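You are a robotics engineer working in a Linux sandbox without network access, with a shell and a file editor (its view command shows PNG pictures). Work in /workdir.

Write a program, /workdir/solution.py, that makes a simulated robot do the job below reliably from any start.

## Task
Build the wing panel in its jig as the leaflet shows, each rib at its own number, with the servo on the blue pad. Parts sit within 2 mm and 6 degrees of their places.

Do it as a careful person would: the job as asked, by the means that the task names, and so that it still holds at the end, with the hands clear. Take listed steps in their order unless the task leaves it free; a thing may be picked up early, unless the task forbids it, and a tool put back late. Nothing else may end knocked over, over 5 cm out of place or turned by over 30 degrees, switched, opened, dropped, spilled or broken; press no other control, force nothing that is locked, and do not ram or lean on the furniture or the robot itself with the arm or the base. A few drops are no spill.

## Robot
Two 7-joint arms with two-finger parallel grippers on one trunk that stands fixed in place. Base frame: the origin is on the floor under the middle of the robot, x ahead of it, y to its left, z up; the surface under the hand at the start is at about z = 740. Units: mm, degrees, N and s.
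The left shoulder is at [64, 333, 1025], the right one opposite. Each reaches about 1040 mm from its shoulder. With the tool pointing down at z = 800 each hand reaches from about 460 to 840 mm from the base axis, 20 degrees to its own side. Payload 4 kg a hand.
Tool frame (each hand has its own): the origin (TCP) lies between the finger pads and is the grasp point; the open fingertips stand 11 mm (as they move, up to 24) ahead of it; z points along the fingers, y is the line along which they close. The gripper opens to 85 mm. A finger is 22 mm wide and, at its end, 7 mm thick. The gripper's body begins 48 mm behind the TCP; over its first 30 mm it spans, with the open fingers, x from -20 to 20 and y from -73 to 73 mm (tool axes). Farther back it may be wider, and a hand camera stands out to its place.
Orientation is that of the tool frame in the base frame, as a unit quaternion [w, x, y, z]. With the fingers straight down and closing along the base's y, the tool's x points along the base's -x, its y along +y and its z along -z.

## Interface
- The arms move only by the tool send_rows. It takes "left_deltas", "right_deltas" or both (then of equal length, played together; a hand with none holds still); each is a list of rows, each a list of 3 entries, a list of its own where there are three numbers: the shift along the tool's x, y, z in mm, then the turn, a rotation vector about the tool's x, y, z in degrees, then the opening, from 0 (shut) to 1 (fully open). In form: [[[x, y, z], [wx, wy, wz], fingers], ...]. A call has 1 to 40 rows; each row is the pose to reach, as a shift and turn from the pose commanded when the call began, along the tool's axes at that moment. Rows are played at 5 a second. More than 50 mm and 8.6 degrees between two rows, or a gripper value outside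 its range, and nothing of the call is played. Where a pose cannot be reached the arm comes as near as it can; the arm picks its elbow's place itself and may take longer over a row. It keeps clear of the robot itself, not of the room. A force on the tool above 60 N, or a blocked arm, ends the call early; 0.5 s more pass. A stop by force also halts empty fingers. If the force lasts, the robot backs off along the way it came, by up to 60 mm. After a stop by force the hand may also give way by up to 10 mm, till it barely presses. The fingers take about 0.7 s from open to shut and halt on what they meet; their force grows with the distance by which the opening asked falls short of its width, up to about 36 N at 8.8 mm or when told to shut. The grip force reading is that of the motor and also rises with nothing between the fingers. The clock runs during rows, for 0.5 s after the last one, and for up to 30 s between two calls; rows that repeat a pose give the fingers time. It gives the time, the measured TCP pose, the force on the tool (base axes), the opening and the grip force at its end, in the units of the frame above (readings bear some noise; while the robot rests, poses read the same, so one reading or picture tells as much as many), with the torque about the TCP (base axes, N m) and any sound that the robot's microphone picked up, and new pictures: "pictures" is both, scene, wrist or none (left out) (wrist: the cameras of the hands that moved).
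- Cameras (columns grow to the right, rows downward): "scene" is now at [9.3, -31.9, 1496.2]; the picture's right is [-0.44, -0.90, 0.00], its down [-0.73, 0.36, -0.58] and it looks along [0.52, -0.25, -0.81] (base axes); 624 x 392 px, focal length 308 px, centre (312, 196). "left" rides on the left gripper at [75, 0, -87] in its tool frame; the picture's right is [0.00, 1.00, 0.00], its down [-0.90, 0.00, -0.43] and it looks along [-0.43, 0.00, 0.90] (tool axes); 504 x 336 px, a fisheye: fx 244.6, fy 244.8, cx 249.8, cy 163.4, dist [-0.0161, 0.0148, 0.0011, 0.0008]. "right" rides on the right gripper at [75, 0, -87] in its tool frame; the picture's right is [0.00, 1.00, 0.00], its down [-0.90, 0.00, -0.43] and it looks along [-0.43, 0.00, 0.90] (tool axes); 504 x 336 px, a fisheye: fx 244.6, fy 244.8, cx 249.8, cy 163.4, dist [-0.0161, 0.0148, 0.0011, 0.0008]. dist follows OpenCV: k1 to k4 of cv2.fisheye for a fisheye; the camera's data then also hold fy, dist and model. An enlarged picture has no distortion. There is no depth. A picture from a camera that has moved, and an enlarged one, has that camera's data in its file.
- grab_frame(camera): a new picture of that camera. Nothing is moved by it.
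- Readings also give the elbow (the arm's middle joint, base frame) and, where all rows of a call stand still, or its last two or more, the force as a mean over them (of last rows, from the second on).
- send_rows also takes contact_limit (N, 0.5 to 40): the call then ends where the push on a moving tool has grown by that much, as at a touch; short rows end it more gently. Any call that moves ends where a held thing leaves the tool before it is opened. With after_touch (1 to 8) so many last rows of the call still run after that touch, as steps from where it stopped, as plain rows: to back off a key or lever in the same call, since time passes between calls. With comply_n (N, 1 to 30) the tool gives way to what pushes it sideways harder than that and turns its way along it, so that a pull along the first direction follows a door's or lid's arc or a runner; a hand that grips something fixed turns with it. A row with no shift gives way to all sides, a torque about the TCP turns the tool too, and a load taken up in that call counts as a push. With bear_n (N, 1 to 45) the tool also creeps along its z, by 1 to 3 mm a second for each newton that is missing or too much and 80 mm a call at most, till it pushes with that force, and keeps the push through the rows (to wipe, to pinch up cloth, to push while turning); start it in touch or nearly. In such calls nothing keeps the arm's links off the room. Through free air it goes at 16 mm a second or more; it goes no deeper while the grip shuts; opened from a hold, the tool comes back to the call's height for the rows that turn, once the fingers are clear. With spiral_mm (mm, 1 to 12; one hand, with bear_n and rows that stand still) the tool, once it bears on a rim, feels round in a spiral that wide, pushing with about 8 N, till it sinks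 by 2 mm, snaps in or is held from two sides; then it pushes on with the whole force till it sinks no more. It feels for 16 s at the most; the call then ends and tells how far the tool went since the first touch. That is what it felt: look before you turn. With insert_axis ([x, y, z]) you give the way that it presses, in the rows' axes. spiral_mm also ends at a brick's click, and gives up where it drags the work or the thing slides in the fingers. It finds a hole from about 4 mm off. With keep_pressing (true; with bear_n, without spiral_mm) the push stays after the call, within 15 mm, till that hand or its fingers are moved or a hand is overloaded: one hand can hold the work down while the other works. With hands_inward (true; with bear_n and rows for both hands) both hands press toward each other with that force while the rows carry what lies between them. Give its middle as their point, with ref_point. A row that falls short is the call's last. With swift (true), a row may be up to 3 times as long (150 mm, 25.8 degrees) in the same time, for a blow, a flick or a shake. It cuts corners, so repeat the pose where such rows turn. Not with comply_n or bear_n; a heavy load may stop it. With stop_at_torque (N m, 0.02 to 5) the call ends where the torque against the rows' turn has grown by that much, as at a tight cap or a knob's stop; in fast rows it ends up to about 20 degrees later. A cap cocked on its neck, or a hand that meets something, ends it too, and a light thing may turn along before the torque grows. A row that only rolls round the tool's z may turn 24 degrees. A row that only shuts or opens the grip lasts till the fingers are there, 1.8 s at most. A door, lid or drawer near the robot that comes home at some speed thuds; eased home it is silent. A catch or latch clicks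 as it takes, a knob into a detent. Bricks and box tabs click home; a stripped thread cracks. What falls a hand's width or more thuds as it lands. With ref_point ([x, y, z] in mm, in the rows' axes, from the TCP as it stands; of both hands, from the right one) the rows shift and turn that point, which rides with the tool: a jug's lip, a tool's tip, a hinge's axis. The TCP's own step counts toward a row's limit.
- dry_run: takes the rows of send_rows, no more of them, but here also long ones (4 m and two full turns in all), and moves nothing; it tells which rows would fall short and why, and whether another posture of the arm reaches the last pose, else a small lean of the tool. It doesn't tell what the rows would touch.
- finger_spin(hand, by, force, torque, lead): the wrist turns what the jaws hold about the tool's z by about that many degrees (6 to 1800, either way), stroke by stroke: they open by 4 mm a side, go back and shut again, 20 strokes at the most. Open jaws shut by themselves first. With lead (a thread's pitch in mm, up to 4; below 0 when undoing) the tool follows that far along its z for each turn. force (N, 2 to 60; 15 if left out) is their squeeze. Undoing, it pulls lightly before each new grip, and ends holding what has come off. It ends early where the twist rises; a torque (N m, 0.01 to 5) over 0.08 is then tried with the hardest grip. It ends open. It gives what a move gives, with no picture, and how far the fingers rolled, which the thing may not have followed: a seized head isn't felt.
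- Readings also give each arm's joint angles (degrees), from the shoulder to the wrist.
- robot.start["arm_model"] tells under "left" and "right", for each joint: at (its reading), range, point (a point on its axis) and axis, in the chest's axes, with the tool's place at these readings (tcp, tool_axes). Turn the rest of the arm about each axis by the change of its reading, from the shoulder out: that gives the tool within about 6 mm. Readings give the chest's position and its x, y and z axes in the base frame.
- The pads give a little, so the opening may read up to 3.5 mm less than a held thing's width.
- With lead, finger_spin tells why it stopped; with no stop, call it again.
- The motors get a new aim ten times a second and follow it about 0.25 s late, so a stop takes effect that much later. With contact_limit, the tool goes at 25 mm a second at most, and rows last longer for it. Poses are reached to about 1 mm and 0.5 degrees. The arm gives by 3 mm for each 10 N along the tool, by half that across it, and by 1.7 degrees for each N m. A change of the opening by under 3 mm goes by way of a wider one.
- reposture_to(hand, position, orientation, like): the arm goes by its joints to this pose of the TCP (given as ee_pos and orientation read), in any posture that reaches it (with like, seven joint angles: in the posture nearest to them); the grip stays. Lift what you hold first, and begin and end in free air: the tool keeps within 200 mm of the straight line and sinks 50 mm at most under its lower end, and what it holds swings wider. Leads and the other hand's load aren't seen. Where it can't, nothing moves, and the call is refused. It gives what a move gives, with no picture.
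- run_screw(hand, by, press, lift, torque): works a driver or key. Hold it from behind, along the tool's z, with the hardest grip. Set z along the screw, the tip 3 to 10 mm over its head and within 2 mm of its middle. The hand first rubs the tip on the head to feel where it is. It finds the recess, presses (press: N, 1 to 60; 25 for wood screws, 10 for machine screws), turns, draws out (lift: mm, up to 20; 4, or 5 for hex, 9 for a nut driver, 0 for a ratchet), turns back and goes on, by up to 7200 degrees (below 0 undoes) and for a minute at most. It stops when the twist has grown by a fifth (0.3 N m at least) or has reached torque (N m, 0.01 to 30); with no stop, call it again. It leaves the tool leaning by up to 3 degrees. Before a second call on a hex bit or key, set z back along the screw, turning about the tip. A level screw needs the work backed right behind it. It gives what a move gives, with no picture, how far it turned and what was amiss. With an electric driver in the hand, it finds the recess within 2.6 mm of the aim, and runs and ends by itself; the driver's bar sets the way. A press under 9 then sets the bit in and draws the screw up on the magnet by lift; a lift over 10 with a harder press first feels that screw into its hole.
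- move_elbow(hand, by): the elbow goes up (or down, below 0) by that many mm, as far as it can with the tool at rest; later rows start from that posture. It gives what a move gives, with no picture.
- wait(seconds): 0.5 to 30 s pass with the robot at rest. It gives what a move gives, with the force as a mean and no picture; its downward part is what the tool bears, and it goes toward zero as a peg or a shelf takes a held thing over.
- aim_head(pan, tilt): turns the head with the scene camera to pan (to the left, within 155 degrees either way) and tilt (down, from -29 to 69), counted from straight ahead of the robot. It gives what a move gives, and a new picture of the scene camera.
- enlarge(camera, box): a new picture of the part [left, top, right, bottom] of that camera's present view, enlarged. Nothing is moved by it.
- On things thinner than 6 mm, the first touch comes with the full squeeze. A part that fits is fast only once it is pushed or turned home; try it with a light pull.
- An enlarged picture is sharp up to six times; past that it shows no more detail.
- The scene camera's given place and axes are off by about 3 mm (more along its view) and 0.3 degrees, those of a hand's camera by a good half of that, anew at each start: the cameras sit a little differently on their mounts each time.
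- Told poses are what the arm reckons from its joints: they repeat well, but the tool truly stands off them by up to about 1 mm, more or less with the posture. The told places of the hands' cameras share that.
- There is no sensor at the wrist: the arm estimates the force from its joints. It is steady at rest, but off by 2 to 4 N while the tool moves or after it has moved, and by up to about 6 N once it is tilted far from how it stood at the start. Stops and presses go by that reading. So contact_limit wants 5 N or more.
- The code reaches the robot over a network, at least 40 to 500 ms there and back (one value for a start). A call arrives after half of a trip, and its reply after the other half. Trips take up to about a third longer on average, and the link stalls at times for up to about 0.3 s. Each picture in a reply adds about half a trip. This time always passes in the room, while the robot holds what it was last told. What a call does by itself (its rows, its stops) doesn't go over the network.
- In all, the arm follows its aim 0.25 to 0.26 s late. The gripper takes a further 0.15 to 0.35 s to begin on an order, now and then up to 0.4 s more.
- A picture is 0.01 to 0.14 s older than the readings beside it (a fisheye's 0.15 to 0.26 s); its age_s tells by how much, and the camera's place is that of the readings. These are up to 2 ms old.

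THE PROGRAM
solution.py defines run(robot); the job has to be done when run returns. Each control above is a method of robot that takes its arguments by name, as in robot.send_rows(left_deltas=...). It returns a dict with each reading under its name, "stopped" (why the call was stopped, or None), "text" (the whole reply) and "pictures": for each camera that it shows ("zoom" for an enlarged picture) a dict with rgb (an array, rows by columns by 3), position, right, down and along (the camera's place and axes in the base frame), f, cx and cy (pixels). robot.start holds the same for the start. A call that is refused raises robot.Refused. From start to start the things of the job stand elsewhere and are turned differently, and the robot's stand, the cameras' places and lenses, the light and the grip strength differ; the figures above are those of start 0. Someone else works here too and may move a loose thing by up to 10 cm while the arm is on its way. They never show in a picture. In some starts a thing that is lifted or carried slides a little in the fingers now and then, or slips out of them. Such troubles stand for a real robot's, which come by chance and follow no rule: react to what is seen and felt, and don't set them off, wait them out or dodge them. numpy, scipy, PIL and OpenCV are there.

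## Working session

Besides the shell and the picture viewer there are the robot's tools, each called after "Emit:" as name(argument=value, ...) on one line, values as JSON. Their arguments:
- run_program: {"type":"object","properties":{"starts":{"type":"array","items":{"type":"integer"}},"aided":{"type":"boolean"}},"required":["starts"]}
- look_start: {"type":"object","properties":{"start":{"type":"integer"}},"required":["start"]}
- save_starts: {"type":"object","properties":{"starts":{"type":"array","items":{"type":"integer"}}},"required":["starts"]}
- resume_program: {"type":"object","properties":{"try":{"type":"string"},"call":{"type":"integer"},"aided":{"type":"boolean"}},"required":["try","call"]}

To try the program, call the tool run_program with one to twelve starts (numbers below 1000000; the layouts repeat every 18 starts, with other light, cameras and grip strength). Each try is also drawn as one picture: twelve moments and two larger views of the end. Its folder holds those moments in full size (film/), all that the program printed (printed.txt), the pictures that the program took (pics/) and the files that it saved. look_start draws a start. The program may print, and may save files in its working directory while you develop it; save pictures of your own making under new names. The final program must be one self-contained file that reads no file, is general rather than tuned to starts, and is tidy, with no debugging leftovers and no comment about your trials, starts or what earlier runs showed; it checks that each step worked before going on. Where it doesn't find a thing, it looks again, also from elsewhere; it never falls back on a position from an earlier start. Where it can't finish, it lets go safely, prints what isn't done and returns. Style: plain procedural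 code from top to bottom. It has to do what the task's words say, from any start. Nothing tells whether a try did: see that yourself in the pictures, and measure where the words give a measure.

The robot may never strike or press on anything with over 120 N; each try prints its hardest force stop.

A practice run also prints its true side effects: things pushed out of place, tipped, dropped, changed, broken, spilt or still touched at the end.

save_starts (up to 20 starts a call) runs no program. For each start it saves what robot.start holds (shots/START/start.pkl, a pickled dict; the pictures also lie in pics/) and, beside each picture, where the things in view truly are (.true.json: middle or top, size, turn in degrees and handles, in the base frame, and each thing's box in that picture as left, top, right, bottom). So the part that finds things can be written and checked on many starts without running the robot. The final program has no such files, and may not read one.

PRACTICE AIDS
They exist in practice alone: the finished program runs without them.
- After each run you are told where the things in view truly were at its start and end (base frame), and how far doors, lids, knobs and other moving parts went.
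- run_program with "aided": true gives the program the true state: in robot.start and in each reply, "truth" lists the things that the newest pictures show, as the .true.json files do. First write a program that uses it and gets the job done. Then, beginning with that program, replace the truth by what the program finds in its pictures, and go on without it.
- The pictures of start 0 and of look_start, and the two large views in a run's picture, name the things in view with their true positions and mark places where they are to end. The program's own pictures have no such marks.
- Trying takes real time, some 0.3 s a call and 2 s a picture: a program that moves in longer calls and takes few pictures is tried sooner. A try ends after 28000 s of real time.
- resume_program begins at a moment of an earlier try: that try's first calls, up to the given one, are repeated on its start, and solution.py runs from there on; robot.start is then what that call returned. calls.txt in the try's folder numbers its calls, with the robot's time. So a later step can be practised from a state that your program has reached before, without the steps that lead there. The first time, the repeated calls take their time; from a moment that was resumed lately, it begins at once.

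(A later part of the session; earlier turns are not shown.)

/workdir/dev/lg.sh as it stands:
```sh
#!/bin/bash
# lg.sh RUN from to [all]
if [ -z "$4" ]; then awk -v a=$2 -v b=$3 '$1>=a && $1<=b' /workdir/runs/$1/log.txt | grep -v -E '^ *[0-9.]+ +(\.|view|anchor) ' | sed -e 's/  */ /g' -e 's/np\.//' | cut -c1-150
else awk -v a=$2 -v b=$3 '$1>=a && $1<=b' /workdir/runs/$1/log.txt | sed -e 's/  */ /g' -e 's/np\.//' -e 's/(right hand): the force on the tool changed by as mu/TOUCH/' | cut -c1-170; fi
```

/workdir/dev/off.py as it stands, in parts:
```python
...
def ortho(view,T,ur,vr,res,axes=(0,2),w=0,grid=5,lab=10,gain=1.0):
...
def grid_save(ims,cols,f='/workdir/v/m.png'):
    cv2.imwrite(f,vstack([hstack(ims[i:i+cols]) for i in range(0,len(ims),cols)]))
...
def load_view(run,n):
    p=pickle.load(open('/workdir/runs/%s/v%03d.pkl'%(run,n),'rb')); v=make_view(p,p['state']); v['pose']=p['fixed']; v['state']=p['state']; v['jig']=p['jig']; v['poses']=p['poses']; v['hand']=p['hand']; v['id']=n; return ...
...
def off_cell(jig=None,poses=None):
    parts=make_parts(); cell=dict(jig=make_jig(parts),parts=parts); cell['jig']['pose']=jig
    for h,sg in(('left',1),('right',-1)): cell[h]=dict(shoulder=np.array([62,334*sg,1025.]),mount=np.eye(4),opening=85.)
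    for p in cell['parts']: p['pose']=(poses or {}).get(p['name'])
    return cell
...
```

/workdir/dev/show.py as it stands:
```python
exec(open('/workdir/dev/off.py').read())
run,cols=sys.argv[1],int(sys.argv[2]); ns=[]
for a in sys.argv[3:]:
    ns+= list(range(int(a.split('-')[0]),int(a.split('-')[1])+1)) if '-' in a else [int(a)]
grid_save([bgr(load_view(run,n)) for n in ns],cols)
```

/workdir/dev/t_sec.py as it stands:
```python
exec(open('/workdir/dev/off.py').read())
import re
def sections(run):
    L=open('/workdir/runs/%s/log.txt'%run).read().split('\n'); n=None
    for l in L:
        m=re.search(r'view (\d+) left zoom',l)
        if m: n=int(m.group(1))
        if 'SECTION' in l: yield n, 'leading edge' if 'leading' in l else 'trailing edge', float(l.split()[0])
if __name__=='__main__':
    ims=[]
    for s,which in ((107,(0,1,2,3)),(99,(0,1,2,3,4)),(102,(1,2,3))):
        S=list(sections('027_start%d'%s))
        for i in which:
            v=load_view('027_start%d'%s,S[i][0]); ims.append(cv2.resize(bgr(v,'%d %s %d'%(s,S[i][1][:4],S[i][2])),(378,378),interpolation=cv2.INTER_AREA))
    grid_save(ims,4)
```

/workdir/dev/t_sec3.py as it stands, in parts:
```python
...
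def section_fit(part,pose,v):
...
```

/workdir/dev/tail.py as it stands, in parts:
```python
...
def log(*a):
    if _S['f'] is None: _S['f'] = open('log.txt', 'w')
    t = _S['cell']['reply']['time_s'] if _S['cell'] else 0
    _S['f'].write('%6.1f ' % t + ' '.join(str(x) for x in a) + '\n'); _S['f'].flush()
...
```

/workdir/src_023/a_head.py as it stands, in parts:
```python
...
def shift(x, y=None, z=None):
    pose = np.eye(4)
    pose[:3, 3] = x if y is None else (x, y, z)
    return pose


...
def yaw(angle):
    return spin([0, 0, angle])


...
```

View /workdir/v/m1.png

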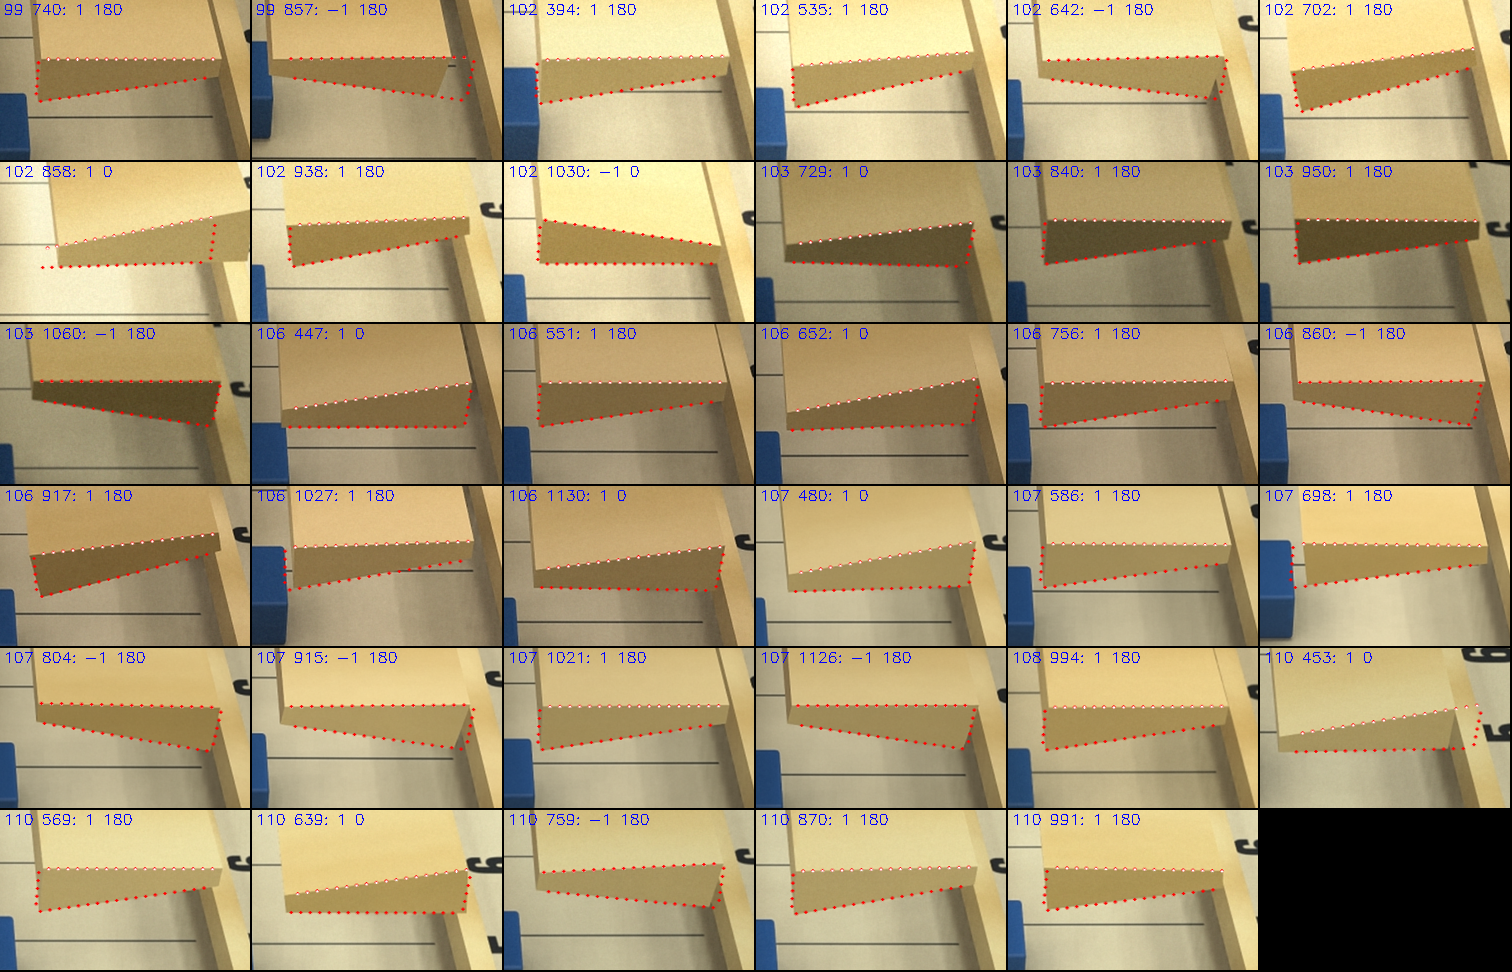

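View /workdir/v/m.png

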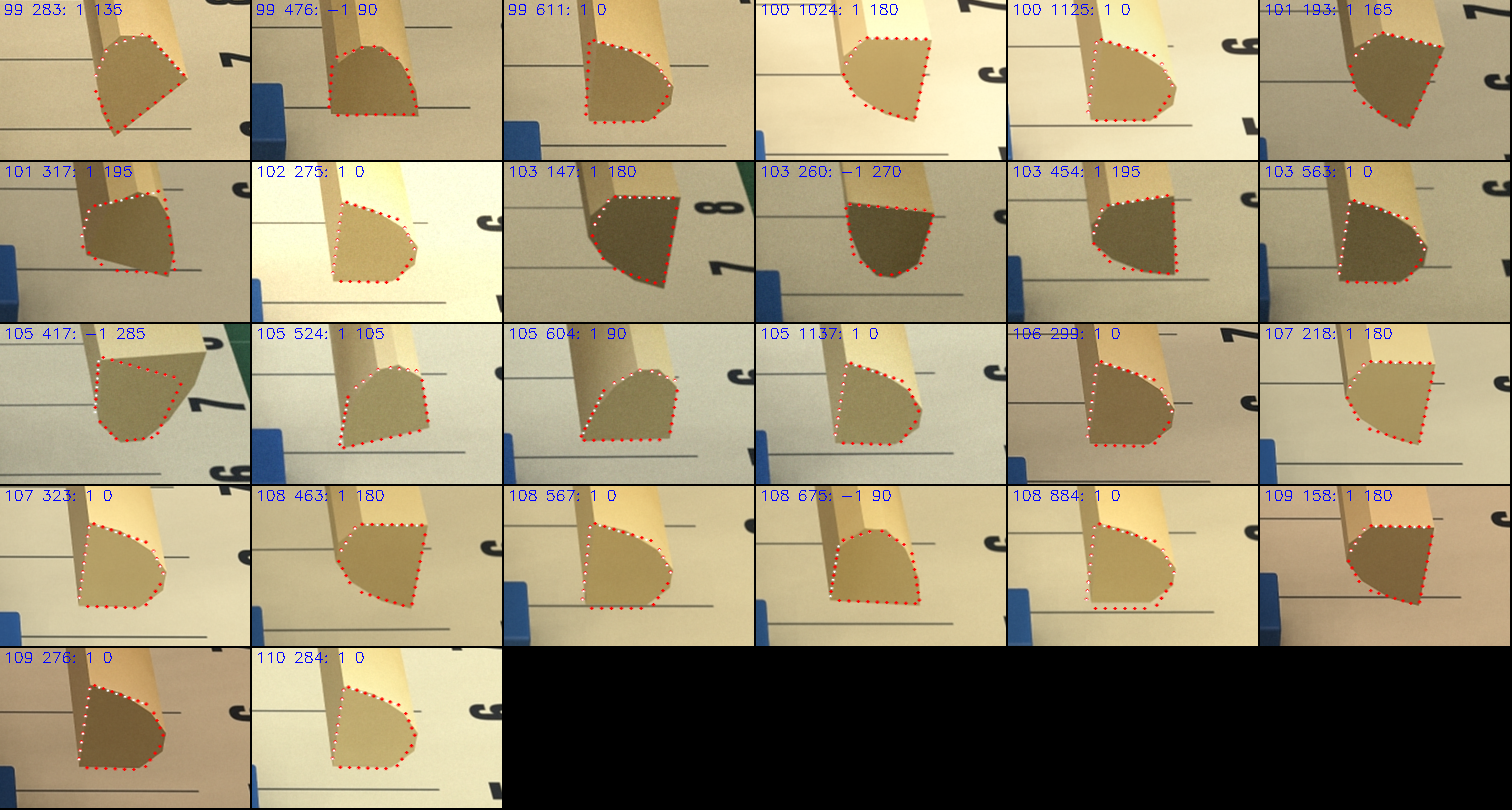

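```bash
cd /workdir && cat dev/slip.py; for s in 100 104 108; do echo == $s; dev/lg.sh 027_start$s 60 1000 | grep -E "SETBACK|SEARCHED|INJECT|DROP|grasp|PUTASIDE|TURN|SECTION|SEAT|SHOVE|LAYDOWN" | cut -c1-125 | head -42; done
```

```text
# ---- development: let parts slip on purpose
import os
_SL = dict(rng=None, left=None, n=0)
_RATE = dict(pair=0, servo=0.8, rib=0.17, top=0.2, comb=0.15, edge=0.2)
_pick1 = pick
def pick(cell, part, grasp):
    _pick1(cell, part, grasp)
    if _SL['rng'] is None: _SL['rng'] = np.random.default_rng(int(os.getcwd().split('start')[-1].split('/')[0] or 0))
    rng = _SL['rng']; _SL['left'] = None
    if not part.get('injected') and cell['left']['opening'] > 0 and rng.random() < _RATE[part['kind']]:
        part['injected'] = True; _SL['left'] = rng.uniform(60, 260)
_haul1 = haul
def haul(cell, part, pose, step=35.0):
    if _SL['left'] is not None:
        path = waypoints(cell, 'right', pose @ inverse(part['grip']), step, part['grip'][:3, 3])
        here = cell['right']['aim']
        for i, p in enumerate(path):
            _SL['left'] -= length((p @ part['grip'])[:3, 3] - (here @ part['grip'])[:3, 3]); here = p
            if _SL['left'] < 0:
                _SL['left'] = None
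                follow(cell, 'right', path[:i + 1]); log('INJECT', part['name'], _J(cell, p @ part['grip']))
                set_fingers(cell, 'right', finger_gap(cell, 'right') + 7); set_fingers(cell, 'right', 0)
                check_hold(cell, part)
                break
    _haul1(cell, part, pose, step)
== 100
 67.3 grasp leading edge ('cost 15.1 open 20.0 w 8.0', False, array([0. , 0. , 6.7]), 'h0 s0')
 82.8 TURN leading edge
 114.4 SETBACK in measure_held it does not show in the fingers
 114.4 LAYDOWN left
 197.1 SEARCHED leading edge True [ 15.1 207.6 2. ] y-79.8 p0.9 r-25
 215.7 grasp leading edge ('cost 2.7 open 20.5 w 8.0', False, array([-9.5, 0. , -6.2]), 'h-80 s9')
 231.2 SETBACK in take the fingers missed it
 311.8 SEARCHED leading edge True [ 18.6 208.1 2.2] y-79.8 p1.7 r-37
 328.8 grasp leading edge ('cost 3.5 open 20.0 w 8.0', False, array([-9.5, -0. , -6.7]), 'h-80 s23')
 345.1 SETBACK in take the fingers missed it
 428.8 SEARCHED leading edge True [ 20.9 208.5 1.1] y-79.7 p5.6 r-37
 458.4 SETBACK in locate it has moved
 512.2 SEARCHED rib 5 True [-91.9 364.1 0.5] y-0.1 p-0.0 r-0
 531.6 grasp leading edge ('cost 2.2 open 20.9 w 8.0', False, array([-19. , 0. , -6.7]), 'h-80 s6')
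 547.6 SETBACK in take the fingers missed it
 630.6 SEARCHED leading edge True [ 20.1 208.3 1.1] y-79.8 p5.6 r-37
 652.4 grasp leading edge ('cost 1.8 open 20.0 w 8.0', False, array([-9.5, 0. , -6.7]), 'h100 s6')
 667.6 SETBACK in take the fingers missed it
 750.4 SEARCHED leading edge True [ 25.7 209.9 0.9] y-79.9 p5.6 r-37
 769.8 grasp leading edge ('cost 1.9 open 12.5 w 8.0', False, array([ 0. , -0. , -6.7]), 'h-80 s5')
 782.9 SETBACK in take the fingers met something
 865.0 SEARCHED leading edge True [ 26.2 209.7 0.8] y-80.0 p5.6 r-38
 883.8 grasp leading edge ('cost 2.4 open 20.0 w 8.0', False, array([-28.5, 0. , -6.7]), 'h100 s5')
 899.4 SETBACK in take the fingers missed it
 981.3 SEARCHED leading edge True [ 30.8 211.7 0.3] y-79.7 p5.6 r-32
 998.5 grasp leading edge ('cost 2.2 open 20.0 w 8.0', False, array([-9.5, 0. , -6.7]), 'h-80 s13')
== 104
 69.0 grasp leading edge ('cost 0.3 open 20.0 w 8.0', False, array([ 0. , -0. , -6.7]), 'h0 s0')
 87.9 INJECT leading edge [-30.2 -58.2 33.7] y67.5 p-0.0 r-0
 91.8 SETBACK in check_hold it slipped out of the fingers
 257.2 SEARCHED leading edge True [-40.5 -54.8 4.5] y66.5 p-0.0 r-0
 282.3 SETBACK in locate it has moved
 384.5 SEARCHED leading edge True [-40.8 -54.9 4.5] y66.6 p-0.0 r-0
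 408.0 SETBACK in locate it has moved
 534.6 SEARCHED leading edge True [-40.7 -54.8 4.5] y66.6 p0.0 r-0
 558.1 SETBACK in locate it has moved
 661.5 SEARCHED leading edge True [-41. -54.9 4.5] y66.6 p-0.0 r-0
 682.7 SETBACK in locate it has moved
 778.6 SEARCHED leading edge True [-40.9 -54.9 4.5] y66.6 p-0.0 r-0
 800.2 SETBACK in locate it has moved
 903.6 SEARCHED leading edge True [-40.8 -54.8 4.5] y66.6 p-0.0 r-0
 927.2 SETBACK in locate it has moved
== 108
 68.5 grasp leading edge ('cost 0.3 open 20.0 w 8.0', False, array([-0. , -0. , -6.7]), 'h0 s0')
 86.6 INJECT leading edge [-24.4 -77.5 33.8] y60.0 p-0.0 r0
 90.3 SETBACK in check_hold it slipped out of the fingers
 146.5 SEARCHED leading edge True [-28. -75.5 9.6] y60.1 p3.4 r21
 165.3 grasp leading edge ('cost 2.2 open 21.9 w 8.0', False, array([ 0. , -0. , -6.7]), 'h60 s3')
 182.5 SETBACK in take the fingers missed it
 238.8 SEARCHED leading edge True [-28.6 -76.8 9.6] y60.1 p3.4 r21
 256.1 grasp leading edge ('cost 2.9 open 21.9 w 8.0', False, array([19. , 0. , -6.7]), 'h60 s3')
 274.0 SETBACK in take the fingers missed it
 327.8 SEARCHED leading edge True [-28. -76.2 9.5] y60.0 p3.4 r21
 345.6 grasp leading edge ('cost 2.9 open 21.8 w 8.0', True, array([-19. , -0. , -6.7]), 'h60 s3')
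 365.8 SETBACK in take the fingers missed it
 421.4 SEARCHED leading edge True [-28.3 -76.8 9.6] y60.2 p3.4 r21
 439.5 grasp leading edge ('cost 3.1 open 21.0 w 8.0', True, array([ 9.5, 0. , -6.7]), 'h61 s13')
 463.9 SECTION leading edge [ 9.7 0.5 129.2] y90.1 p0.1 r-180 [0.3 0.4 0.63 0.16 0.5 0.39 0.1 0.51]
 463.9 SEAT leading edge False False False
 480.9 PUTASIDE leading edge [ 20. -232. -1.5] y-0.0 p-0.0 r180
 489.3 grasp leading edge ('cost 15.8 open 20.0 w 8.0', False, array([19. , 0. , 6.7]), 'h0 s0')
 505.3 TURN leading edge
 538.7 grasp leading edge ('cost 0.9 open 20.0 w 8.0', False, array([ 0. , 0. , -6.6]), 'h-89 s32')
 554.5 TURNED leading edge
 567.1 SECTION leading edge [ 10.1 0.2 130.4] y-90.2 p-0.0 r90 [0.62 0.5 0.36 0.37 0.42 0.69 0.36 0.39]
 567.1 SEAT leading edge False False False
 584.9 PUTASIDE leading edge [ 20. -472. -23.] y180.0 p0.0 r90
 600.1 grasp leading edge ('cost 15.7 open 20.9 w 9.0', True, array([-0. , -6.1, -0. ]), 'h0 s0')
 618.0 TURN leading edge
 647.0 grasp leading edge ('cost 0.7 open 20.0 w 8.0', False, array([ 0. , -0. , -6.6]), 'h91 s30')
 667.8 TURNED leading edge
 675.5 SECTION leading edge [ 10.6 -0.5 129.4] y-89.7 p-0.2 r90 [0.45 0.52 0.41 0.29 0.45 0.64 0.38 0.37]
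 675.5 SEAT leading edge False False False
 698.0 PUTASIDE leading edge [ 20. -472. -23.] y-0.0 p-0.0 r90
 709.4 grasp leading edge ('cost 20.7 open 21.0 w 9.0', True, array([-161.5, -4.2, 0. ]), 'h0 s0')
 726.2 TURN leading edge
 757.1 SETBACK in measure_held it does not show in the fingers
 757.1 LAYDOWN left
 841.1 SEARCHED leading edge True [ 14.6 204. 4.7] y99.6 p-1.1 r4
 861.6 grasp leading edge ('cost 1.2 open 20.4 w 8.0', False, array([ 9.5, 0. , -6.7]), 'h100 s1')
 884.3 SECTION leading edge [ 10. -0.8 129.4] y90.1 p0.3 r-0 [0.59 0.48 0.36 0.37 0.42 0.5 0.37 0.44]
 904.2 SEAT leading edge True [ 0.4 0.06 -0.12 -0.1 3.88 0.09] True
 920.5 grasp trailing edge ('cost 15.2 open 30.0 w 18.0', False, array([-0. , 0. , 5.6]), 'h0 s0')
 937.4 TURN trailing edge
 970.6 grasp trailing edge ('cost 0.7 open 30.0 w 18.0', False, array([-0. , -0. , -5.6]), 'h90 s30')
```

```bash
cd /workdir && for r in "100 215 232" "100 328 346" "100 531 548" "108 165 183" "108 256 275" "108 345 366" "108 439 458"; do set -- $r; echo == $r; dev/lg.sh 027_start$1 $2 $3 all | tail -7; done; echo; dev/lg.sh 027_start104 220 283 all | tail -14; for s in 109 101 105; do echo == $s; dev/lg.sh 027_start$s 280 1200 | grep -E "SETBACK|SEARCHED|INJECT|DROP|grasp|PUTASIDE|TURN|SECTION|SEAT|SHOVE|LAYDOWN" | cut -c1-125 | head -24; done
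```

```text
== 100 215 232
 222.9 . r 4 [ 19.5 220.1 42.5] h-80 s9 res [-0.2 0.5 -0.3 -0.1 -0.1 -0.1] F [1.1, 0.3, -1.0] gap 20.9 
 225.8 . r 12 [ 15.9 218.9 18.8] h-80 s9 res [ 0.2 0.4 0. -0.1 -0.1 -0.1] F [2.1, -0.4, 0.6] gap 20.9 
 227.6 . r 4 [ 15.9 219. 18.8] h-80 s9 res [ 0.2 0.3 0.2 -0.1 -0.1 -0.1] F [2.0, -0.1, 1.1] gap 10.3 
 229.4 . r 4 [ 16. 219.1 18.9] h-80 s9 res [ 0.2 0.2 0.2 -0. -0. -0. ] F [2.0, -0.3, 1.1] gap 20.0 
 231.2 . r 6 [ 22.8 221.5 63.4] h-80 s9 res [ 0. -0.6 0.3 -0. -0. -0. ] F [3.3, 0.6, 1.1] gap 20.0 
 231.2 SETBACK in take the fingers missed it
 231.2 INSPECT
== 100 328 346
 336.4 . r 4 [ 32.2 222.7 38.8] h-80 s23 res [ 0. 0.2 0.2 -0. 0.2 0. ] F [3.0, 1.0, -1.3] gap 19.6 
 339.6 . r 13 [ 23.1 220.3 16.7] h-80 s23 res [-0.1 0.3 0.4 -0. 0.2 0. ] F [2.9, 2.4, 1.5] gap 19.6 
 341.3 . r 4 [ 23.1 220.4 16.8] h-80 s23 res [-0. 0.4 -0.3 -0. 0.1 0. ] F [2.5, 2.2, 1.4] gap 10.3 
 343.3 . r 4 [ 23.1 220.5 16.8] h-80 s23 res [ 0.1 0.4 -0.2 -0. 0.1 0. ] F [1.9, 2.1, 2.0] gap 20.5 
 345.1 . r 6 [ 40.3 225. 58. ] h-80 s23 res [-0.3 -0.7 -0.1 0. -0.1 0. ] F [1.8, 1.3, 0.5] gap 20.0 
 345.1 SETBACK in take the fingers missed it
 345.1 INSPECT
== 100 531 548
 538.9 . r 4 [ 14.2 231.5 39.7] h-80 s6 res [-0.1 0.4 0.4 0.2 0.2 -0.1] F [0.7, -0.6, 0.1] gap 20.9 
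 542.1 . r 13 [ 14.6 229.2 15.9] h-80 s6 res [ 0. 0.2 0. 0.2 0.2 -0.1] F [0.5, 0.1, 1.0] gap 20.9 
 543.8 . r 4 [ 14.6 229.3 15.9] h-80 s6 res [ 0. 0.3 0.1 0.1 0.1 -0. ] F [0.2, -0.2, 1.3] gap 9.9 
 545.8 . r 4 [ 14.6 229.3 15.9] h-80 s6 res [ 0.1 0.1 0.1 0.1 0.1 -0. ] F [0.2, -0.1, 1.4] gap 20.9 
 547.6 . r 6 [ 14. 233.7 60.7] h-80 s6 res [ 0.1 0.1 0.5 0.1 0.1 -0. ] F [1.4, 0.5, 0.2] gap 20.9 
 547.6 SETBACK in take the fingers missed it
 547.6 INSPECT
== 108 165 183
 174.2 . r 4 [-29.1 -78.2 50. ] h60 s3 res [ 0.2 -0.1 -0.5 -0.2 -0. -0. ] F [0.0, -1.4, 0.4] gap 21.6 
 177.2 . r 12 [-28.4 -77. 26. ] h60 s3 res [-0.1 -0. -0.2 -0.2 -0. -0. ] F [0.0, -0.7, -1.5] gap 21.6 
 179.0 . r 4 [-28.4 -77. 26. ] h60 s3 res [-0.3 -0.2 -0.1 0.3 -0.2 -0.1] F [-0.2, -2.2, -0.9] gap 10.3 
 180.9 . r 4 [-28.5 -77.1 25.9] h60 s3 res [-0.2 -0.1 -0.1 0.2 -0.1 -0.1] F [-0.7, -2.2, -0.9] gap 22.0 
 182.5 . r 5 [-29.9 -79.5 70.8] h60 s3 res [ 0.8 0.3 0.3 0.3 -0.1 -0.1] F [-0.8, -2.8, 1.1] gap 22.0 
 182.5 SETBACK in take the fingers missed it
 182.5 INSPECT
== 108 256 275
 265.1 . r 4 [-19.8 -62.3 51. ] h60 s3 res [-0.2 -0.2 0.3 0.3 -0.2 -0. ] F [0.5, 0.2, -2.1] gap 21.6 
 268.3 . r 13 [-19.1 -61.1 27.1] h60 s3 res [-0.4 -0.5 -0.5 0.3 -0.2 -0. ] F [0.2, -1.1, 1.7] gap 21.6 
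 270.4 . r 4 [-19.2 -61.2 26.9] h60 s3 res [ 0.1 0.4 -0.4 -0.2 0.1 -0. ] F [0.8, -0.9, 1.3] gap 10.3 
 272.2 . r 4 [-19.2 -61.1 26.8] h60 s3 res [ 0.1 0.3 -0.3 -0.1 0. -0. ] F [0.5, -0.6, 0.5] gap 21.6 
 274.0 . r 6 [-20.5 -63.3 71.6] h60 s3 res [ 0. 0.2 0.3 -0.1 0. -0. ] F [-0.3, 0.3, -1.0] gap 21.6 
 274.0 SETBACK in take the fingers missed it
 274.0 INSPECT
== 108 345 366
 358.4 . r 14 [-38.1 -94.2 20.8] h60 s3 res [ 0.3 0.1 3.6 0.2 -0.1 0.2] F [1.3, -0.2, 0.3] gap 22.4 row 14 TOUCH
 359.7 . r 3 [-37.8 -94. 23.3] h60 s4 res [ 0. -0.2 1.1 -0.2 0. -0. ] F [1.4, -0.9, 1.9] gap 22.4 
 361.7 . r 4 [-37.8 -94.1 23.6] h60 s3 res [-0.3 0.3 1. -0.1 0.2 0. ] F [-1.0, -0.6, 3.3] gap 10.3 
 364.0 . r 4 [-37.9 -94. 23.9] h60 s3 res [-0.2 0.2 0.8 0. 0. 0. ] F [0.1, 0.0, -2.0] gap 22.0 
 365.8 . r 6 [-39.3 -96.3 69. ] h60 s3 res [ 0.2 -0.1 -1.2 0. 0. 0. ] F [-1.3, -1.5, -1.0] gap 22.0 
 365.8 SETBACK in take the fingers missed it
 365.8 INSPECT
== 108 439 458
 447.2 . r 3 [-13.3 -78.8 70.2] h61 s13 res [ 0.1 -0.1 -0. 0. -0. 0. ] F [-0.4, 0.5, 1.2] gap 20.9 
 447.2 view 75 right 
 448.9 . r 4 [-17.2 -75.2 49.9] h61 s13 res [-0. 0.1 0.2 0. -0. 0. ] F [0.9, -1.3, 0.3] gap 20.9 
 452.5 . r 14 [-21.3 -71.3 22.6] h61 s13 res [ 1.3 -0.9 4.8 0. -0. 0. ] F [-0.3, -0.8, -0.2] gap 20.5 row 14 TOUCH
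 453.8 . r 3 [-20. -72.2 26.2] h61 s13 res [ 0.1 0. 1.1 -0. -0. 0. ] F [-0.5, -0.7, 1.2] gap 20.5 
 455.8 . r 4 [-20. -72.2 26.6] h61 s13 res [-0.5 0. -0.1 -0.2 0. 0. ] F [0.5, -2.1, -1.1] gap 7.9 
 457.6 . r 5 [-20.1 -72.2 61.9] h61 s13 res [-0.1 0.3 -0.6 0. -0. -0. ] F [-1.3, -0.6, -0.1] gap 7.9 

 257.2 ends 0.01
 257.2 ends 0.01
 257.2 identify [-40.8 -54.8 4.5] y66.6 p-0.0 r-0 -> leading edge 0.54 0.61/1.00 [-40.5 -55.1 2.8] y66.6 p-0.1 r21
 257.2 SEARCHED leading edge True [-40.5 -54.8 4.5] y66.5 p-0.0 r-0
 257.2 ===== leading edge
 273.8 . r 22 [-54.1 -41.1 99.4] h-16 s2 res [-0.5 -0.3 -0.3 0.2 0. 0. ] F [-0.4, 0.6, -0.6] gap 85.1 
 275.4 . r 5 [-55.9 -45.9 98.7] h-30 s0 res [ 0.2 0.3 0.1 -0.2 -0.2 -0. ] F [-0.6, 0.6, 0.0] gap 85.1 
 275.4 view 37 right 
 280.8 . r 22 [-26.5 -63. 98.7] h142 s0 res [-0.1 0.4 -0.3 0.1 -0.1 0.1] F [-0.1, 0.5, -1.4] gap 85.1 
 282.3 . r 4 [-25.2 -63.8 98.7] h150 s0 res [-0.4 0.1 -0. 0.1 -0.1 -0. ] F [-0.5, 1.3, -0.1] gap 85.1 
 282.3 view 38 right 
 282.3 confirm leading edge False 0.45/1.00 237 None 
 282.3 SETBACK in locate it has moved
 282.3 INSPECT
== 109
 302.7 SEAT leading edge True [ 0.23 -0.75 -0.45 -0.1 -2.65 -0.09] True
 321.2 grasp trailing edge ('cost 0.4 open 30.0 w 18.0', False, array([-0. , -0. , -5.6]), 'h-0 s0')
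 341.4 INJECT trailing edge [ 79.6 -119.3 33.6] y51.6 p-0.0 r0
 345.6 SETBACK in check_hold it slipped out of the fingers
 424.6 SEARCHED trailing edge True [ 71.7 -113.8 4.1] y49.3 p0.1 r25
 448.7 grasp trailing edge ('cost 7.0 open 30.0 w 18.0', True, array([-104.5, 0.6, -4.4]), 'h49 s26')
 471.5 SETBACK in take the fingers missed it
 529.1 SEARCHED trailing edge True [ 75.1 -115.1 2.5] y47.7 p0.0 r0
 548.1 grasp trailing edge ('cost 2.0 open 30.0 w 18.0', True, array([ 0. , 0. , -3.1]), 'h48 s0')
 569.9 SETBACK in take the fingers missed it
 630.2 SEARCHED trailing edge True [ 79.8 -118.7 2.5] y45.7 p0.0 r-0
 651.0 grasp trailing edge ('cost 2.7 open 30.0 w 18.0', True, array([19. , 0. , -3.1]), 'h46 s0')
 659.5 SETBACK in pick it has moved
 721.1 SEARCHED trailing edge True [ 79.9 -118.7 2.5] y45.7 p0.0 r0
 739.8 grasp trailing edge ('cost 3.3 open 30.0 w 18.0', True, array([38. , -0. , -3.1]), 'h46 s0')
 748.5 SETBACK in pick it has moved
 809.3 SEARCHED trailing edge True [ 79.8 -118.7 2.5] y45.7 p0.0 r0
 827.4 grasp trailing edge ('cost 3.4 open 30.0 w 18.0', True, array([ 0. , -0. , -3.1]), 'h-134 s0')
 850.5 SETBACK in take the fingers missed it
 910.1 SEARCHED trailing edge True [ 73.9 -111.8 2.5] y48.7 p0.0 r0
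 928.3 grasp trailing edge ('cost 3.0 open 26.0 w 18.0', True, array([-28.5, -0. , -3.1]), 'h49 s0')
 950.5 SETBACK in take the fingers missed it
1007.8 SEARCHED trailing edge True [ 78.5 -115.1 2.5] y47.7 p0.0 r0
1025.8 grasp trailing edge ('cost 3.9 open 30.0 w 18.0', True, array([57. , 0. , -3.1]), 'h48 s0')
== 101
 280.0 grasp leading edge ('cost 0.7 open 20.0 w 8.0', False, array([ 0. , -0. , -6.7]), 'h91 s29')
 309.3 TURNED leading edge
 317.4 SECTION leading edge [ 10.5 -0.2 129.4] y89.9 p0.3 r-0 [0.61 0.42 0.49 0.37 0.41 0.6 0.28 0.54]
 345.2 SETBACK in check_hold it slipped out of the fingers
 443.6 SEARCHED leading edge True [-52.3 1.2 18.9] y89.9 p-0.0 r89
 463.7 grasp leading edge ('cost 16.5 open 21.0 w 9.0', False, array([ 0. , -6.7, -0. ]), 'h90 s8')
 478.5 TURN leading edge
 481.7 SETBACK in check_hold it slipped out of the fingers
 540.1 SEARCHED leading edge True [-87.2 35. -14. ] y89.7 p0.0 r90
 565.3 grasp leading edge None
 583.8 SETBACK in locate it has moved
 683.4 SEARCHED rib 8 True [-103.2 236.1 0.6] y4.0 p0.1 r0
 795.0 SEARCHED rib 5 True [-111.1 356. 0.8] y3.9 p0.1 r-0
 847.4 SEARCHED rib 9 True [-108.4 316.1 0.9] y3.9 p0.1 r-0
 871.8 grasp leading edge None
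 890.2 grasp rib 8 ('cost 0.8 open 15.1 w 3.0', False, array([ 4., -0., -1.]), 'h0 s0')
 914.0 PUTASIDE rib 8 [ 60. 224. -7.5] y0.0 p-0.0 r0
 928.6 grasp leading edge None
 928.6 grasp leading edge None
 928.6 SHOVE
 928.6 SHOVED leading edge [-85.9 33.8 -22.3] y89.7 p0.0 r85
 928.6 SETBACK in fetch there is no room for the fingers
 989.1 SEARCHED leading edge True [-88.2 35. -13.5] y89.7 p-0.0 r61
1014.2 grasp leading edge ('cost 24.7 open 21.0 w 9.0', True, array([171. , -2.1, -0. ]), 'h86 s10')
== 105
 289.5 SETBACK in take the fingers met something
 369.1 SEARCHED leading edge True [-50.5 -4.4 1.7] y90.1 p-0.1 r1
 392.1 grasp leading edge ('cost 6.9 open 20.6 w 8.0', True, array([-85.5, -0. , -1.9]), 'h90 s0')
 417.2 SECTION leading edge [ 9.3 0.1 129.6] y90.3 p0.1 r90 [0.24 0.32 0.05 0.05 0.18 0.29 0.06 0.07]
 417.2 SEAT leading edge False False False
 437.2 PUTASIDE leading edge [ 0. -472. -23.] y0.0 p-0.0 r90
 448.9 grasp leading edge ('cost 21.2 open 21.0 w 9.0', True, array([-161.5, -4.2, 0. ]), 'h1 s0')
 466.2 TURN leading edge
 498.5 grasp leading edge ('cost 0.8 open 20.1 w 8.0', False, array([-0. , -0. , -6.7]), 'h90 s27')
 515.9 TURNED leading edge
 524.2 SECTION leading edge [ 9.4 -0.1 130.1] y89.7 p0.1 r0 [0.75 0.5 0.39 0.38 0.43 0.69 0.61 0.57]
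 530.5 SETBACK in measure_held it does not show in the fingers
 548.7 PUTASIDE leading edge [ 20. -232. -1.5] y0.0 p-0.0 r-0
 579.2 grasp leading edge ('cost 1.0 open 16.0 w 8.0', False, array([19. , -0. , -6.7]), 'h-0 s0')
 604.0 SECTION leading edge [ 9.1 -0. 129.3] y90.1 p-0.1 r90 [0.45 0.73 0.23 0.39 0.41 0.68 0.23 0.33]
 604.0 SEAT leading edge False False False
 609.4 SETBACK in put_aside there is no room to lay it down
 609.4 SETBACK in put_aside there is no room to lay it down
 609.4 LAYDOWN right
 709.1 SEARCHED leading edge True [18.3 -1.5 15. ] y90.1 p4.0 r18
 726.8 grasp leading edge ('cost 2.4 open 21.5 w 8.0', False, array([-9.5, -0. , -6.8]), 'h90 s4')
 745.6 SETBACK in take the fingers missed it
 826.5 SEARCHED leading edge True [18.5 -1.5 15. ] y90.1 p4.0 r18
 843.9 grasp leading edge ('cost 3.0 open 21.4 w 8.0', False, array([-28.5, -0. , -6.8]), 'h90 s4')
```

```bash
cd /workdir && for r in "109 548 570" "109 827 851" "109 928 951" "109 1025 1060"; do set -- $r; echo == $r; dev/lg.sh 027_start$1 $2 $3 all | tail -9; done; dev/lg.sh 027_start109 500 660 | tail -22
```

```text
== 109 548 570
 556.7 view 86 right 
 558.8 . r 4 [ 75.6 -115.5 47.4] h48 s0 res [ 0.3 -0.7 0.4 0.1 0.1 -0.1] F [-0.8, -1.1, 0.9] gap 30.3 
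 562.7 . r 15 [ 75.6 -115.5 19.4] h48 s0 res [-0. -0.6 4.5 0.1 0.1 -0.1] F [-0.7, -0.2, 2.1] gap 30.3 row 15 TOUCH
 564.2 . r 3 [ 75.6 -116.2 22.6] h48 s0 res [ 0.1 0. 1.1 -0.1 -0.2 -0. ] F [-1.3, -0.3, 3.2] gap 30.3 
 565.6 . r 4 [ 75.6 -116.2 23. ] h48 s0 res [ 1.5 1.2 6.2 -0.2 -0.4 0.2] F [0.2, -0.7, 4.3] gap 0.0 row 1 (right hand): the force on the tool passed its limit 
 567.8 . r 4 [ 77.1 -115. 29.1] h48 s0 res [-0.7 0.4 -2.1 -0. -0. 0. ] F [-0.7, -0.8, 0.2] gap 30.0 
 569.9 . r 6 [ 76.1 -114.5 72. ] h48 s0 res [ 0.1 0.1 0.5 -0. -0. 0. ] F [-2.3, 0.5, -0.8] gap 30.0 
 569.9 SETBACK in take the fingers missed it
 569.9 INSPECT
== 109 827 851
 836.0 view 134 right 
 838.1 . r 4 [ 79.9 -118.9 47.4] h-134 s0 res [ 0.3 0.3 -0.1 0.2 -0. -0.2] F [-2.0, 0.0, 0.7] gap 30.0 
 841.9 . r 14 [ 79.9 -118.9 19.4] h-134 s0 res [ 0.5 0.2 4.5 0.2 -0. -0.2] F [-3.0, -0.4, 2.5] gap 30.0 row 14 TOUCH
 843.3 . r 3 [ 80.4 -118.7 22.6] h-134 s0 res [ 0.1 0. 1.1 -0.1 -0.2 -0. ] F [-1.8, 0.4, 4.0] gap 30.0 
 845.9 . r 4 [ 80.4 -118.7 23. ] h-134 s0 res [ 1.1 0.6 4.7 -0. -0.1 -0. ] F [-2.3, 0.2, 11.0] gap 0.0 
 848.8 . r 4 [ 81.5 -118.1 27.6] h-134 s0 res [-0. 0. 0.3 -0.1 0.2 0. ] F [-2.1, -1.5, 0.0] gap 30.0 
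 850.5 . r 5 [ 81.4 -118.2 72.7] h-134 s0 res [-1.7 -0.5 -4.8 0. -0.1 -0. ] F [-1.2, -0.3, -0.5] gap 30.0 
 850.5 SETBACK in take the fingers missed it
 850.5 INSPECT
== 109 928 951
 936.8 view 150 right 
 938.9 . r 4 [ 55.4 -133.4 47.4] h49 s0 res [ 0.1 -0.3 -0.5 -0. 0. -0.2] F [-2.5, 0.5, 0.2] gap 26.1 
 942.6 . r 14 [ 55.4 -133.4 19.4] h49 s0 res [ 0.2 -0.2 4.5 -0. 0. 0.3] F [-1.7, -0.7, 2.4] gap 26.1 row 14 TOUCH
 944.1 . r 3 [ 55.6 -133.6 22.7] h49 s0 res [ 0.2 0. 1.2 -0. 0. 0. ] F [-1.9, -0.8, 3.0] gap 26.1 
 946.2 . r 4 [ 55.7 -133.6 23. ] h49 s0 res [ 1. 0.2 5.7 -0.2 -0.2 -0.2] F [-2.0, -1.3, 4.6] gap 0.0 row 1 (right hand): the force on the tool passed its limit 
 948.6 . r 4 [ 56.7 -133.5 28.8] h49 s0 res [-0.2 0. 0.2 0.1 0.2 0.2] F [-1.7, 0.2, 0.2] gap 26.1 
 950.5 . r 5 [ 56.5 -133.3 73.8] h49 s0 res [-0.9 1. -2.4 0. 0.1 0.1] F [-2.0, -0.1, 0.0] gap 26.1 
 950.5 SETBACK in take the fingers missed it
 950.5 INSPECT
== 109 1025 1060
1047.7 SETBACK in take the fingers missed it
1047.7 INSPECT
1049.1 . r 3 [117.3 -72.4 94.9] h48 s0 res [ 0.3 0. -0. 0.1 -0. 0. ] F [-3.0, -1.4, -1.1] gap 30.0 
1051.9 . r 10 [ 14.7 0. 149.3] h-0 s12 res [-0.2 -0. -0.5 -0.1 0.1 0.3] F [-0.5, -0.6, 0.5] gap 85.2 
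1051.9 view 167 right 
1054.7 . r 5 [-45.4 0.6 121.3] h-0 s30 res [ 0.5 0.3 -0.3 0. 0.1 0. ] F [-2.0, -0.6, 0.8] gap 85.2 
1054.7 view 168 right 
1059.6 . r 18 [ 29.9 -26.6 139. ] h-90 s10 res [ 0.1 0.1 -0.2 0.1 -0.1 0.1] F [-1.7, 0.2, 1.3] gap 85.2 
1059.6 view 169 right 
 529.1 ===== trailing edge
 548.1 ends 0.00
 548.1 confirm trailing edge True 0.65/0.99 339 [ 75.3 -115.3 2.5] y47.7 p-0.0 r-0 
 548.1 grasp trailing edge ('cost 2.0 open 30.0 w 18.0', True, array([ 0. , 0. , -3.1]), 'h48 s0')
 569.9 SETBACK in take the fingers missed it
 569.9 INSPECT
 591.2 confirm leading edge True 0.45/0.98 592 [-46.6 -0.4 14.7] y90.0 p0.0 r4 S
 591.2 INSPECTED unseated ['trailing edge', 'red comb', 'rib 1'] lost ['trailing edge']
 591.2 jig now [ 520.35 -329.2 767.11] [-0. -0.03 -0.02]
 591.2 SEARCH trailing edge [ 75.3 -115.3 2.5] y47.7 p-0.0 r-0
 611.2 confirm leading edge True 0.53/0.91 472 [-46.6 -0.1 14.9] y90.0 p0.1 r3 S
 630.2 ends -0.43
 630.2 ends 0.02
 630.2 ends 0.02
 630.2 identify [ 80. -118.9 2.5] y45.7 p0.0 r0 -> trailing edge 0.62 0.62/0.89 [ 79.8 -118.7 2.5] y45.7 p0.0 r-0
 630.2 SEARCHED trailing edge True [ 79.8 -118.7 2.5] y45.7 p0.0 r-0
 630.2 ===== trailing edge
 651.0 ends 0.00
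 651.0 confirm trailing edge True 0.66/0.98 244 [ 80. -119. 2.5] y45.7 p-0.0 r-0 
 651.0 grasp trailing edge ('cost 2.7 open 30.0 w 18.0', True, array([19. , 0. , -3.1]), 'h46 s0')
 659.5 SETBACK in pick it has moved
 659.5 INSPECT
```

```bash
cd /workdir && python3 - <<'EOF'
import glob,re
for f in sorted(glob.glob('runs/*/log.txt')):
    L=open(f).read().split('\n')
    for i,l in enumerate(L):
        if 'grasp trailing edge' in l and ', True,' in l:
            out=[]
            for j in range(i+1,min(i+14,len(L))):
                if 'grasp ' in L[j]: break
                if 'TOUCH' in L[j] or 'force on the tool changed' in L[j]:
                    out=L[j:j+3]; break
            if out:
                print(f.split('/')[1], re.sub(' +',' ',l)[:7], re.sub(' +',' ',l).split('array')[1][:40])
                print('     ', ' | '.join(re.sub(r'\s+',' ',re.sub(r'.*?\[(.*?)\] h\S+ s\d+ res \[\s*\S+\s+\S+\s+(\S+).*?\] F \[.*?, .*?, (.*?)\] gap (\S+).*',r'\1 dz \2 Fz \3 gap \4',o)) for o in out))
EOF
ls runs/027_start109 | grep -v pkl | head; python3 dev/show.py 027_start109 3 83 84 85 86 134 150
```

```text
015_start25  403.3  ([-0. , -0. , -2.1]), 'h-0 s0')
       -0.1 -470.9 -7.6 dz 4.4 Fz 1.0 gap 26.9 |  -0.2 -470.8 -4.4 dz 1.2 Fz 2.4 gap 26.9 |  -0.1 -470.9 -4.1 dz 5.4 Fz 6.3 gap 0.0
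015_start25  509.7  ([104.4, -0. , -1.5]), 'h1 s8')
      -108.1 -466. -6.2 dz 4.5 Fz -0.1 gap 22.8 | -108.3 -466.3 -2.9 dz 1.2 Fz 1.1 gap 22.8 | -108.3 -466.3 -2.5 dz 1.3 Fz 2.2 gap 18.0
015_start3  668.9  ([-19. , 0. , -3.1]), 'h180 s0')
       21.3 -471.2 -7.6 dz 4.5 Fz 0.8 gap 25.9 |  21.2 -471.2 -4.3 dz 1.2 Fz 2.7 gap 25.9 |  21.2 -471.3 -4. dz 1.4 Fz 4.2 gap 18.0
016_start43  466.5  ([94.9, -0. , -1.5]), 'h-12 s8')
       2.9 -544.7 -6.2 dz 4.5 Fz 1.0 gap 29.9 |  3.1 -544.8 -2.9 dz 1.2 Fz 1.8 gap 29.9 |  3.1 -544.8 -2.5 dz 1.4 Fz 2.5 gap 18.0
017_start61  343.5  ([-0.1, 0. , -3. ]), 'h-12 s8')
       56.6 -499.4 -6.2 dz 4.4 Fz 0.8 gap 30.4 |  56.7 -499.8 -2.9 dz 1.2 Fz 2.3 gap 30.4 |  56.6 -499.7 -2.6 dz 1.5 Fz 3.3 gap 17.9
023_start98 1111.1  ([-171.5, -2.1, -0.9]), 'h12 s49')
       196. -198.9 -1.3 dz 9.8 Fz 3.0 gap 30.4 |  190.1 -203.9 8.5 dz 0.1 Fz 2.7 gap 30.4 |  163.1 -224.6 38.1 dz -0.5 Fz 1.3 gap 30.4
023_start98 1906.0  ([76. , -0. , -1.6]), 'h-180 s0')
       -75.6 -518.3 -7.5 dz 3.1 Fz 0.9 gap 30.8 |  -75.6 -518.4 -5.6 dz 1.1 Fz 2.2 gap 30.8 |  -75.6 -518.4 -5.3 dz 1.8 Fz 0.3 gap 18.0
027_start109  548.1  ([ 0. , 0. , -3.1]), 'h48 s0')
       75.6 -115.5 19.4 dz 4.5 Fz 2.1 gap 30.3 |  75.6 -116.2 22.6 dz 1.1 Fz 3.2 gap 30.3 |  75.6 -116.2 23. dz 6.2 Fz 4.3 gap 0.0
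027_start109  827.4  ([ 0. , -0. , -3.1]), 'h-134 s0')
       79.9 -118.9 19.4 dz 4.5 Fz 2.5 gap 30.0 |  80.4 -118.7 22.6 dz 1.1 Fz 4.0 gap 30.0 |  80.4 -118.7 23. dz 4.7 Fz 11.0 gap 0.0
027_start109  928.3  ([-28.5, -0. , -3.1]), 'h49 s0')
       55.4 -133.4 19.4 dz 4.5 Fz 2.4 gap 26.1 |  55.6 -133.6 22.7 dz 1.2 Fz 3.0 gap 26.1 |  55.7 -133.6 23. dz 5.7 Fz 4.6 gap 0.0
027_start109 1025.8  ([57. , 0. , -3.1]), 'h48 s0')
      117. -73.4 19.4 dz 4.6 Fz 1.7 gap 30.3 | 116.7 -73.3 22.7 dz 1.1 Fz 3.4 gap 30.3 | 116.7 -73.3 23.1 dz 5.6 Fz 1.9 gap 0.0
027_start99 1016.5  ([ 9.5, -0. , -3.1]), 'h-100 s0')
       58.1 -14.3 19.4 dz 4.2 Fz 1.7 gap 29.9 |  57.9 -14.5 22.3 dz 1.2 Fz 2.7 gap 29.9 |  58. -14.4 22.7 dz 1.5 Fz 5.3 gap 18.0
calls.txt
film
film.png
log.txt
pics
printed.txt
solution.py
```

View /workdir/v/m.png

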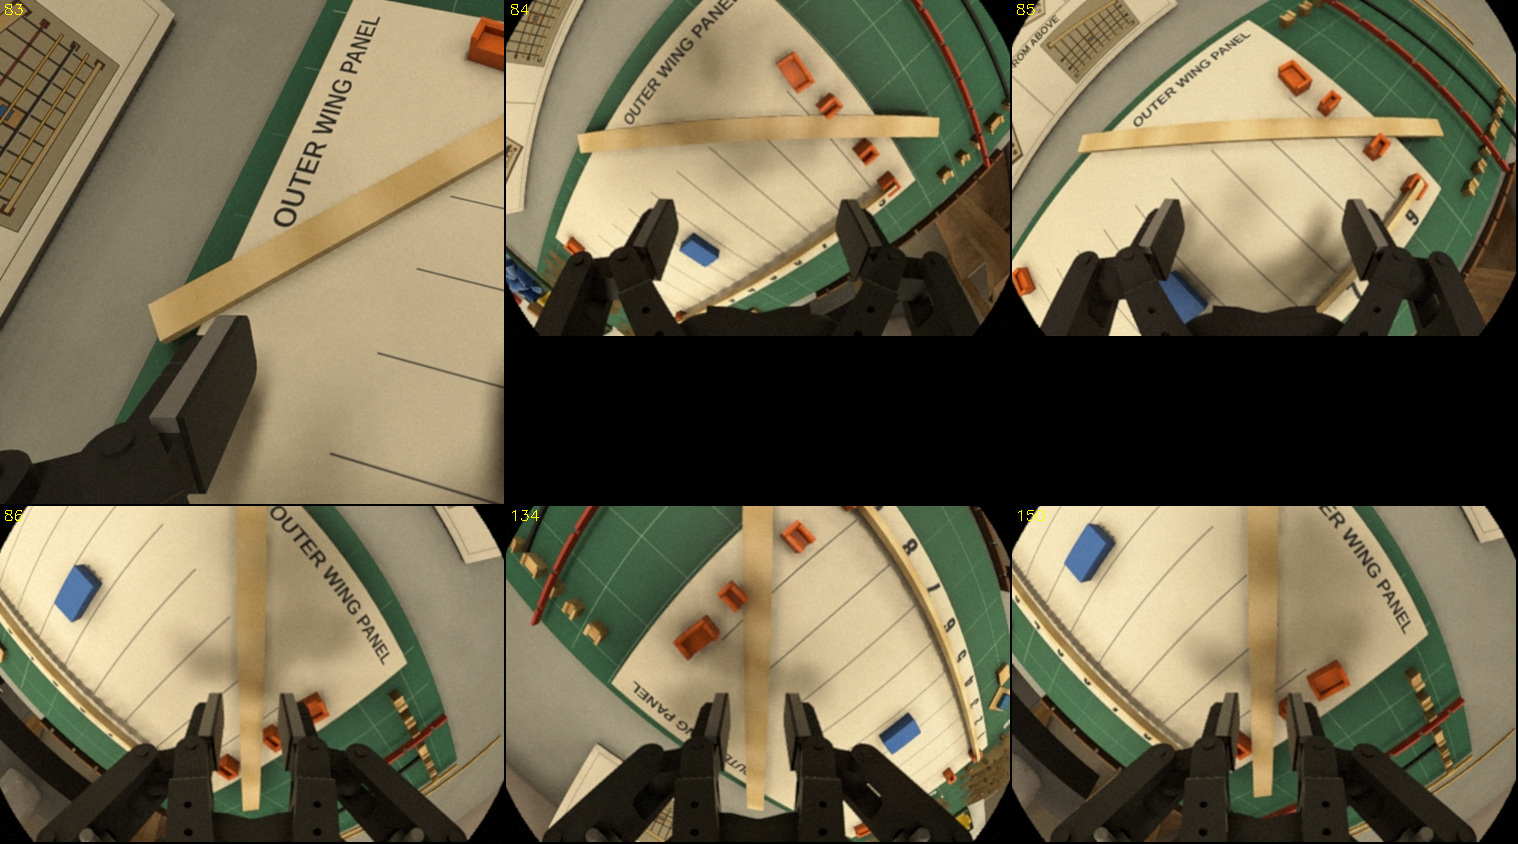

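```bash
cd /workdir && cat > dev/t_sec4.py <<'EOF'
exec(open('/workdir/dev/t_sec3.py').read().split("if __name__")[0])
ims=[]
for s,tt in ((107,323),(100,1024),(103,147),(106,299)):
    n,name,t=[x for x in sections('027_start%d'%s) if int(x[2])==tt][0]
    v=load_view('027_start%d'%s,n); cell=off_cell(v['jig']); part=P(cell,name)
    b=section_fit(part,v['jig']@shift(10,0,130)@yaw(90),v)[0]
    ims.append(ortho(v,b[3]['pose'],(-6,6),(-6.5,6.5),32,axes=(1,2),grid=1,lab=2,gain=1.2))
grid_save(ims,4)
EOF
python3 dev/t_sec4.py
```

```text
Traceback (most recent call last):
  File "/workdir/dev/t_sec4.py", line 1, in <module>
    exec(open('/workdir/dev/t_sec3.py').read().split("if __name__")[0])
    ~~~~^^^^^^^^^^^^^^^^^^^^^^^^^^^^^^^^^^^^^^^^^^^^^^^^^^^^^^^^^^^^^^^
  File "<string>", line 1
    exec(open('/workdir/dev/t_sec.py').read().split("
                                                    ^
SyntaxError: unterminated string literal (detected at line 1)
```

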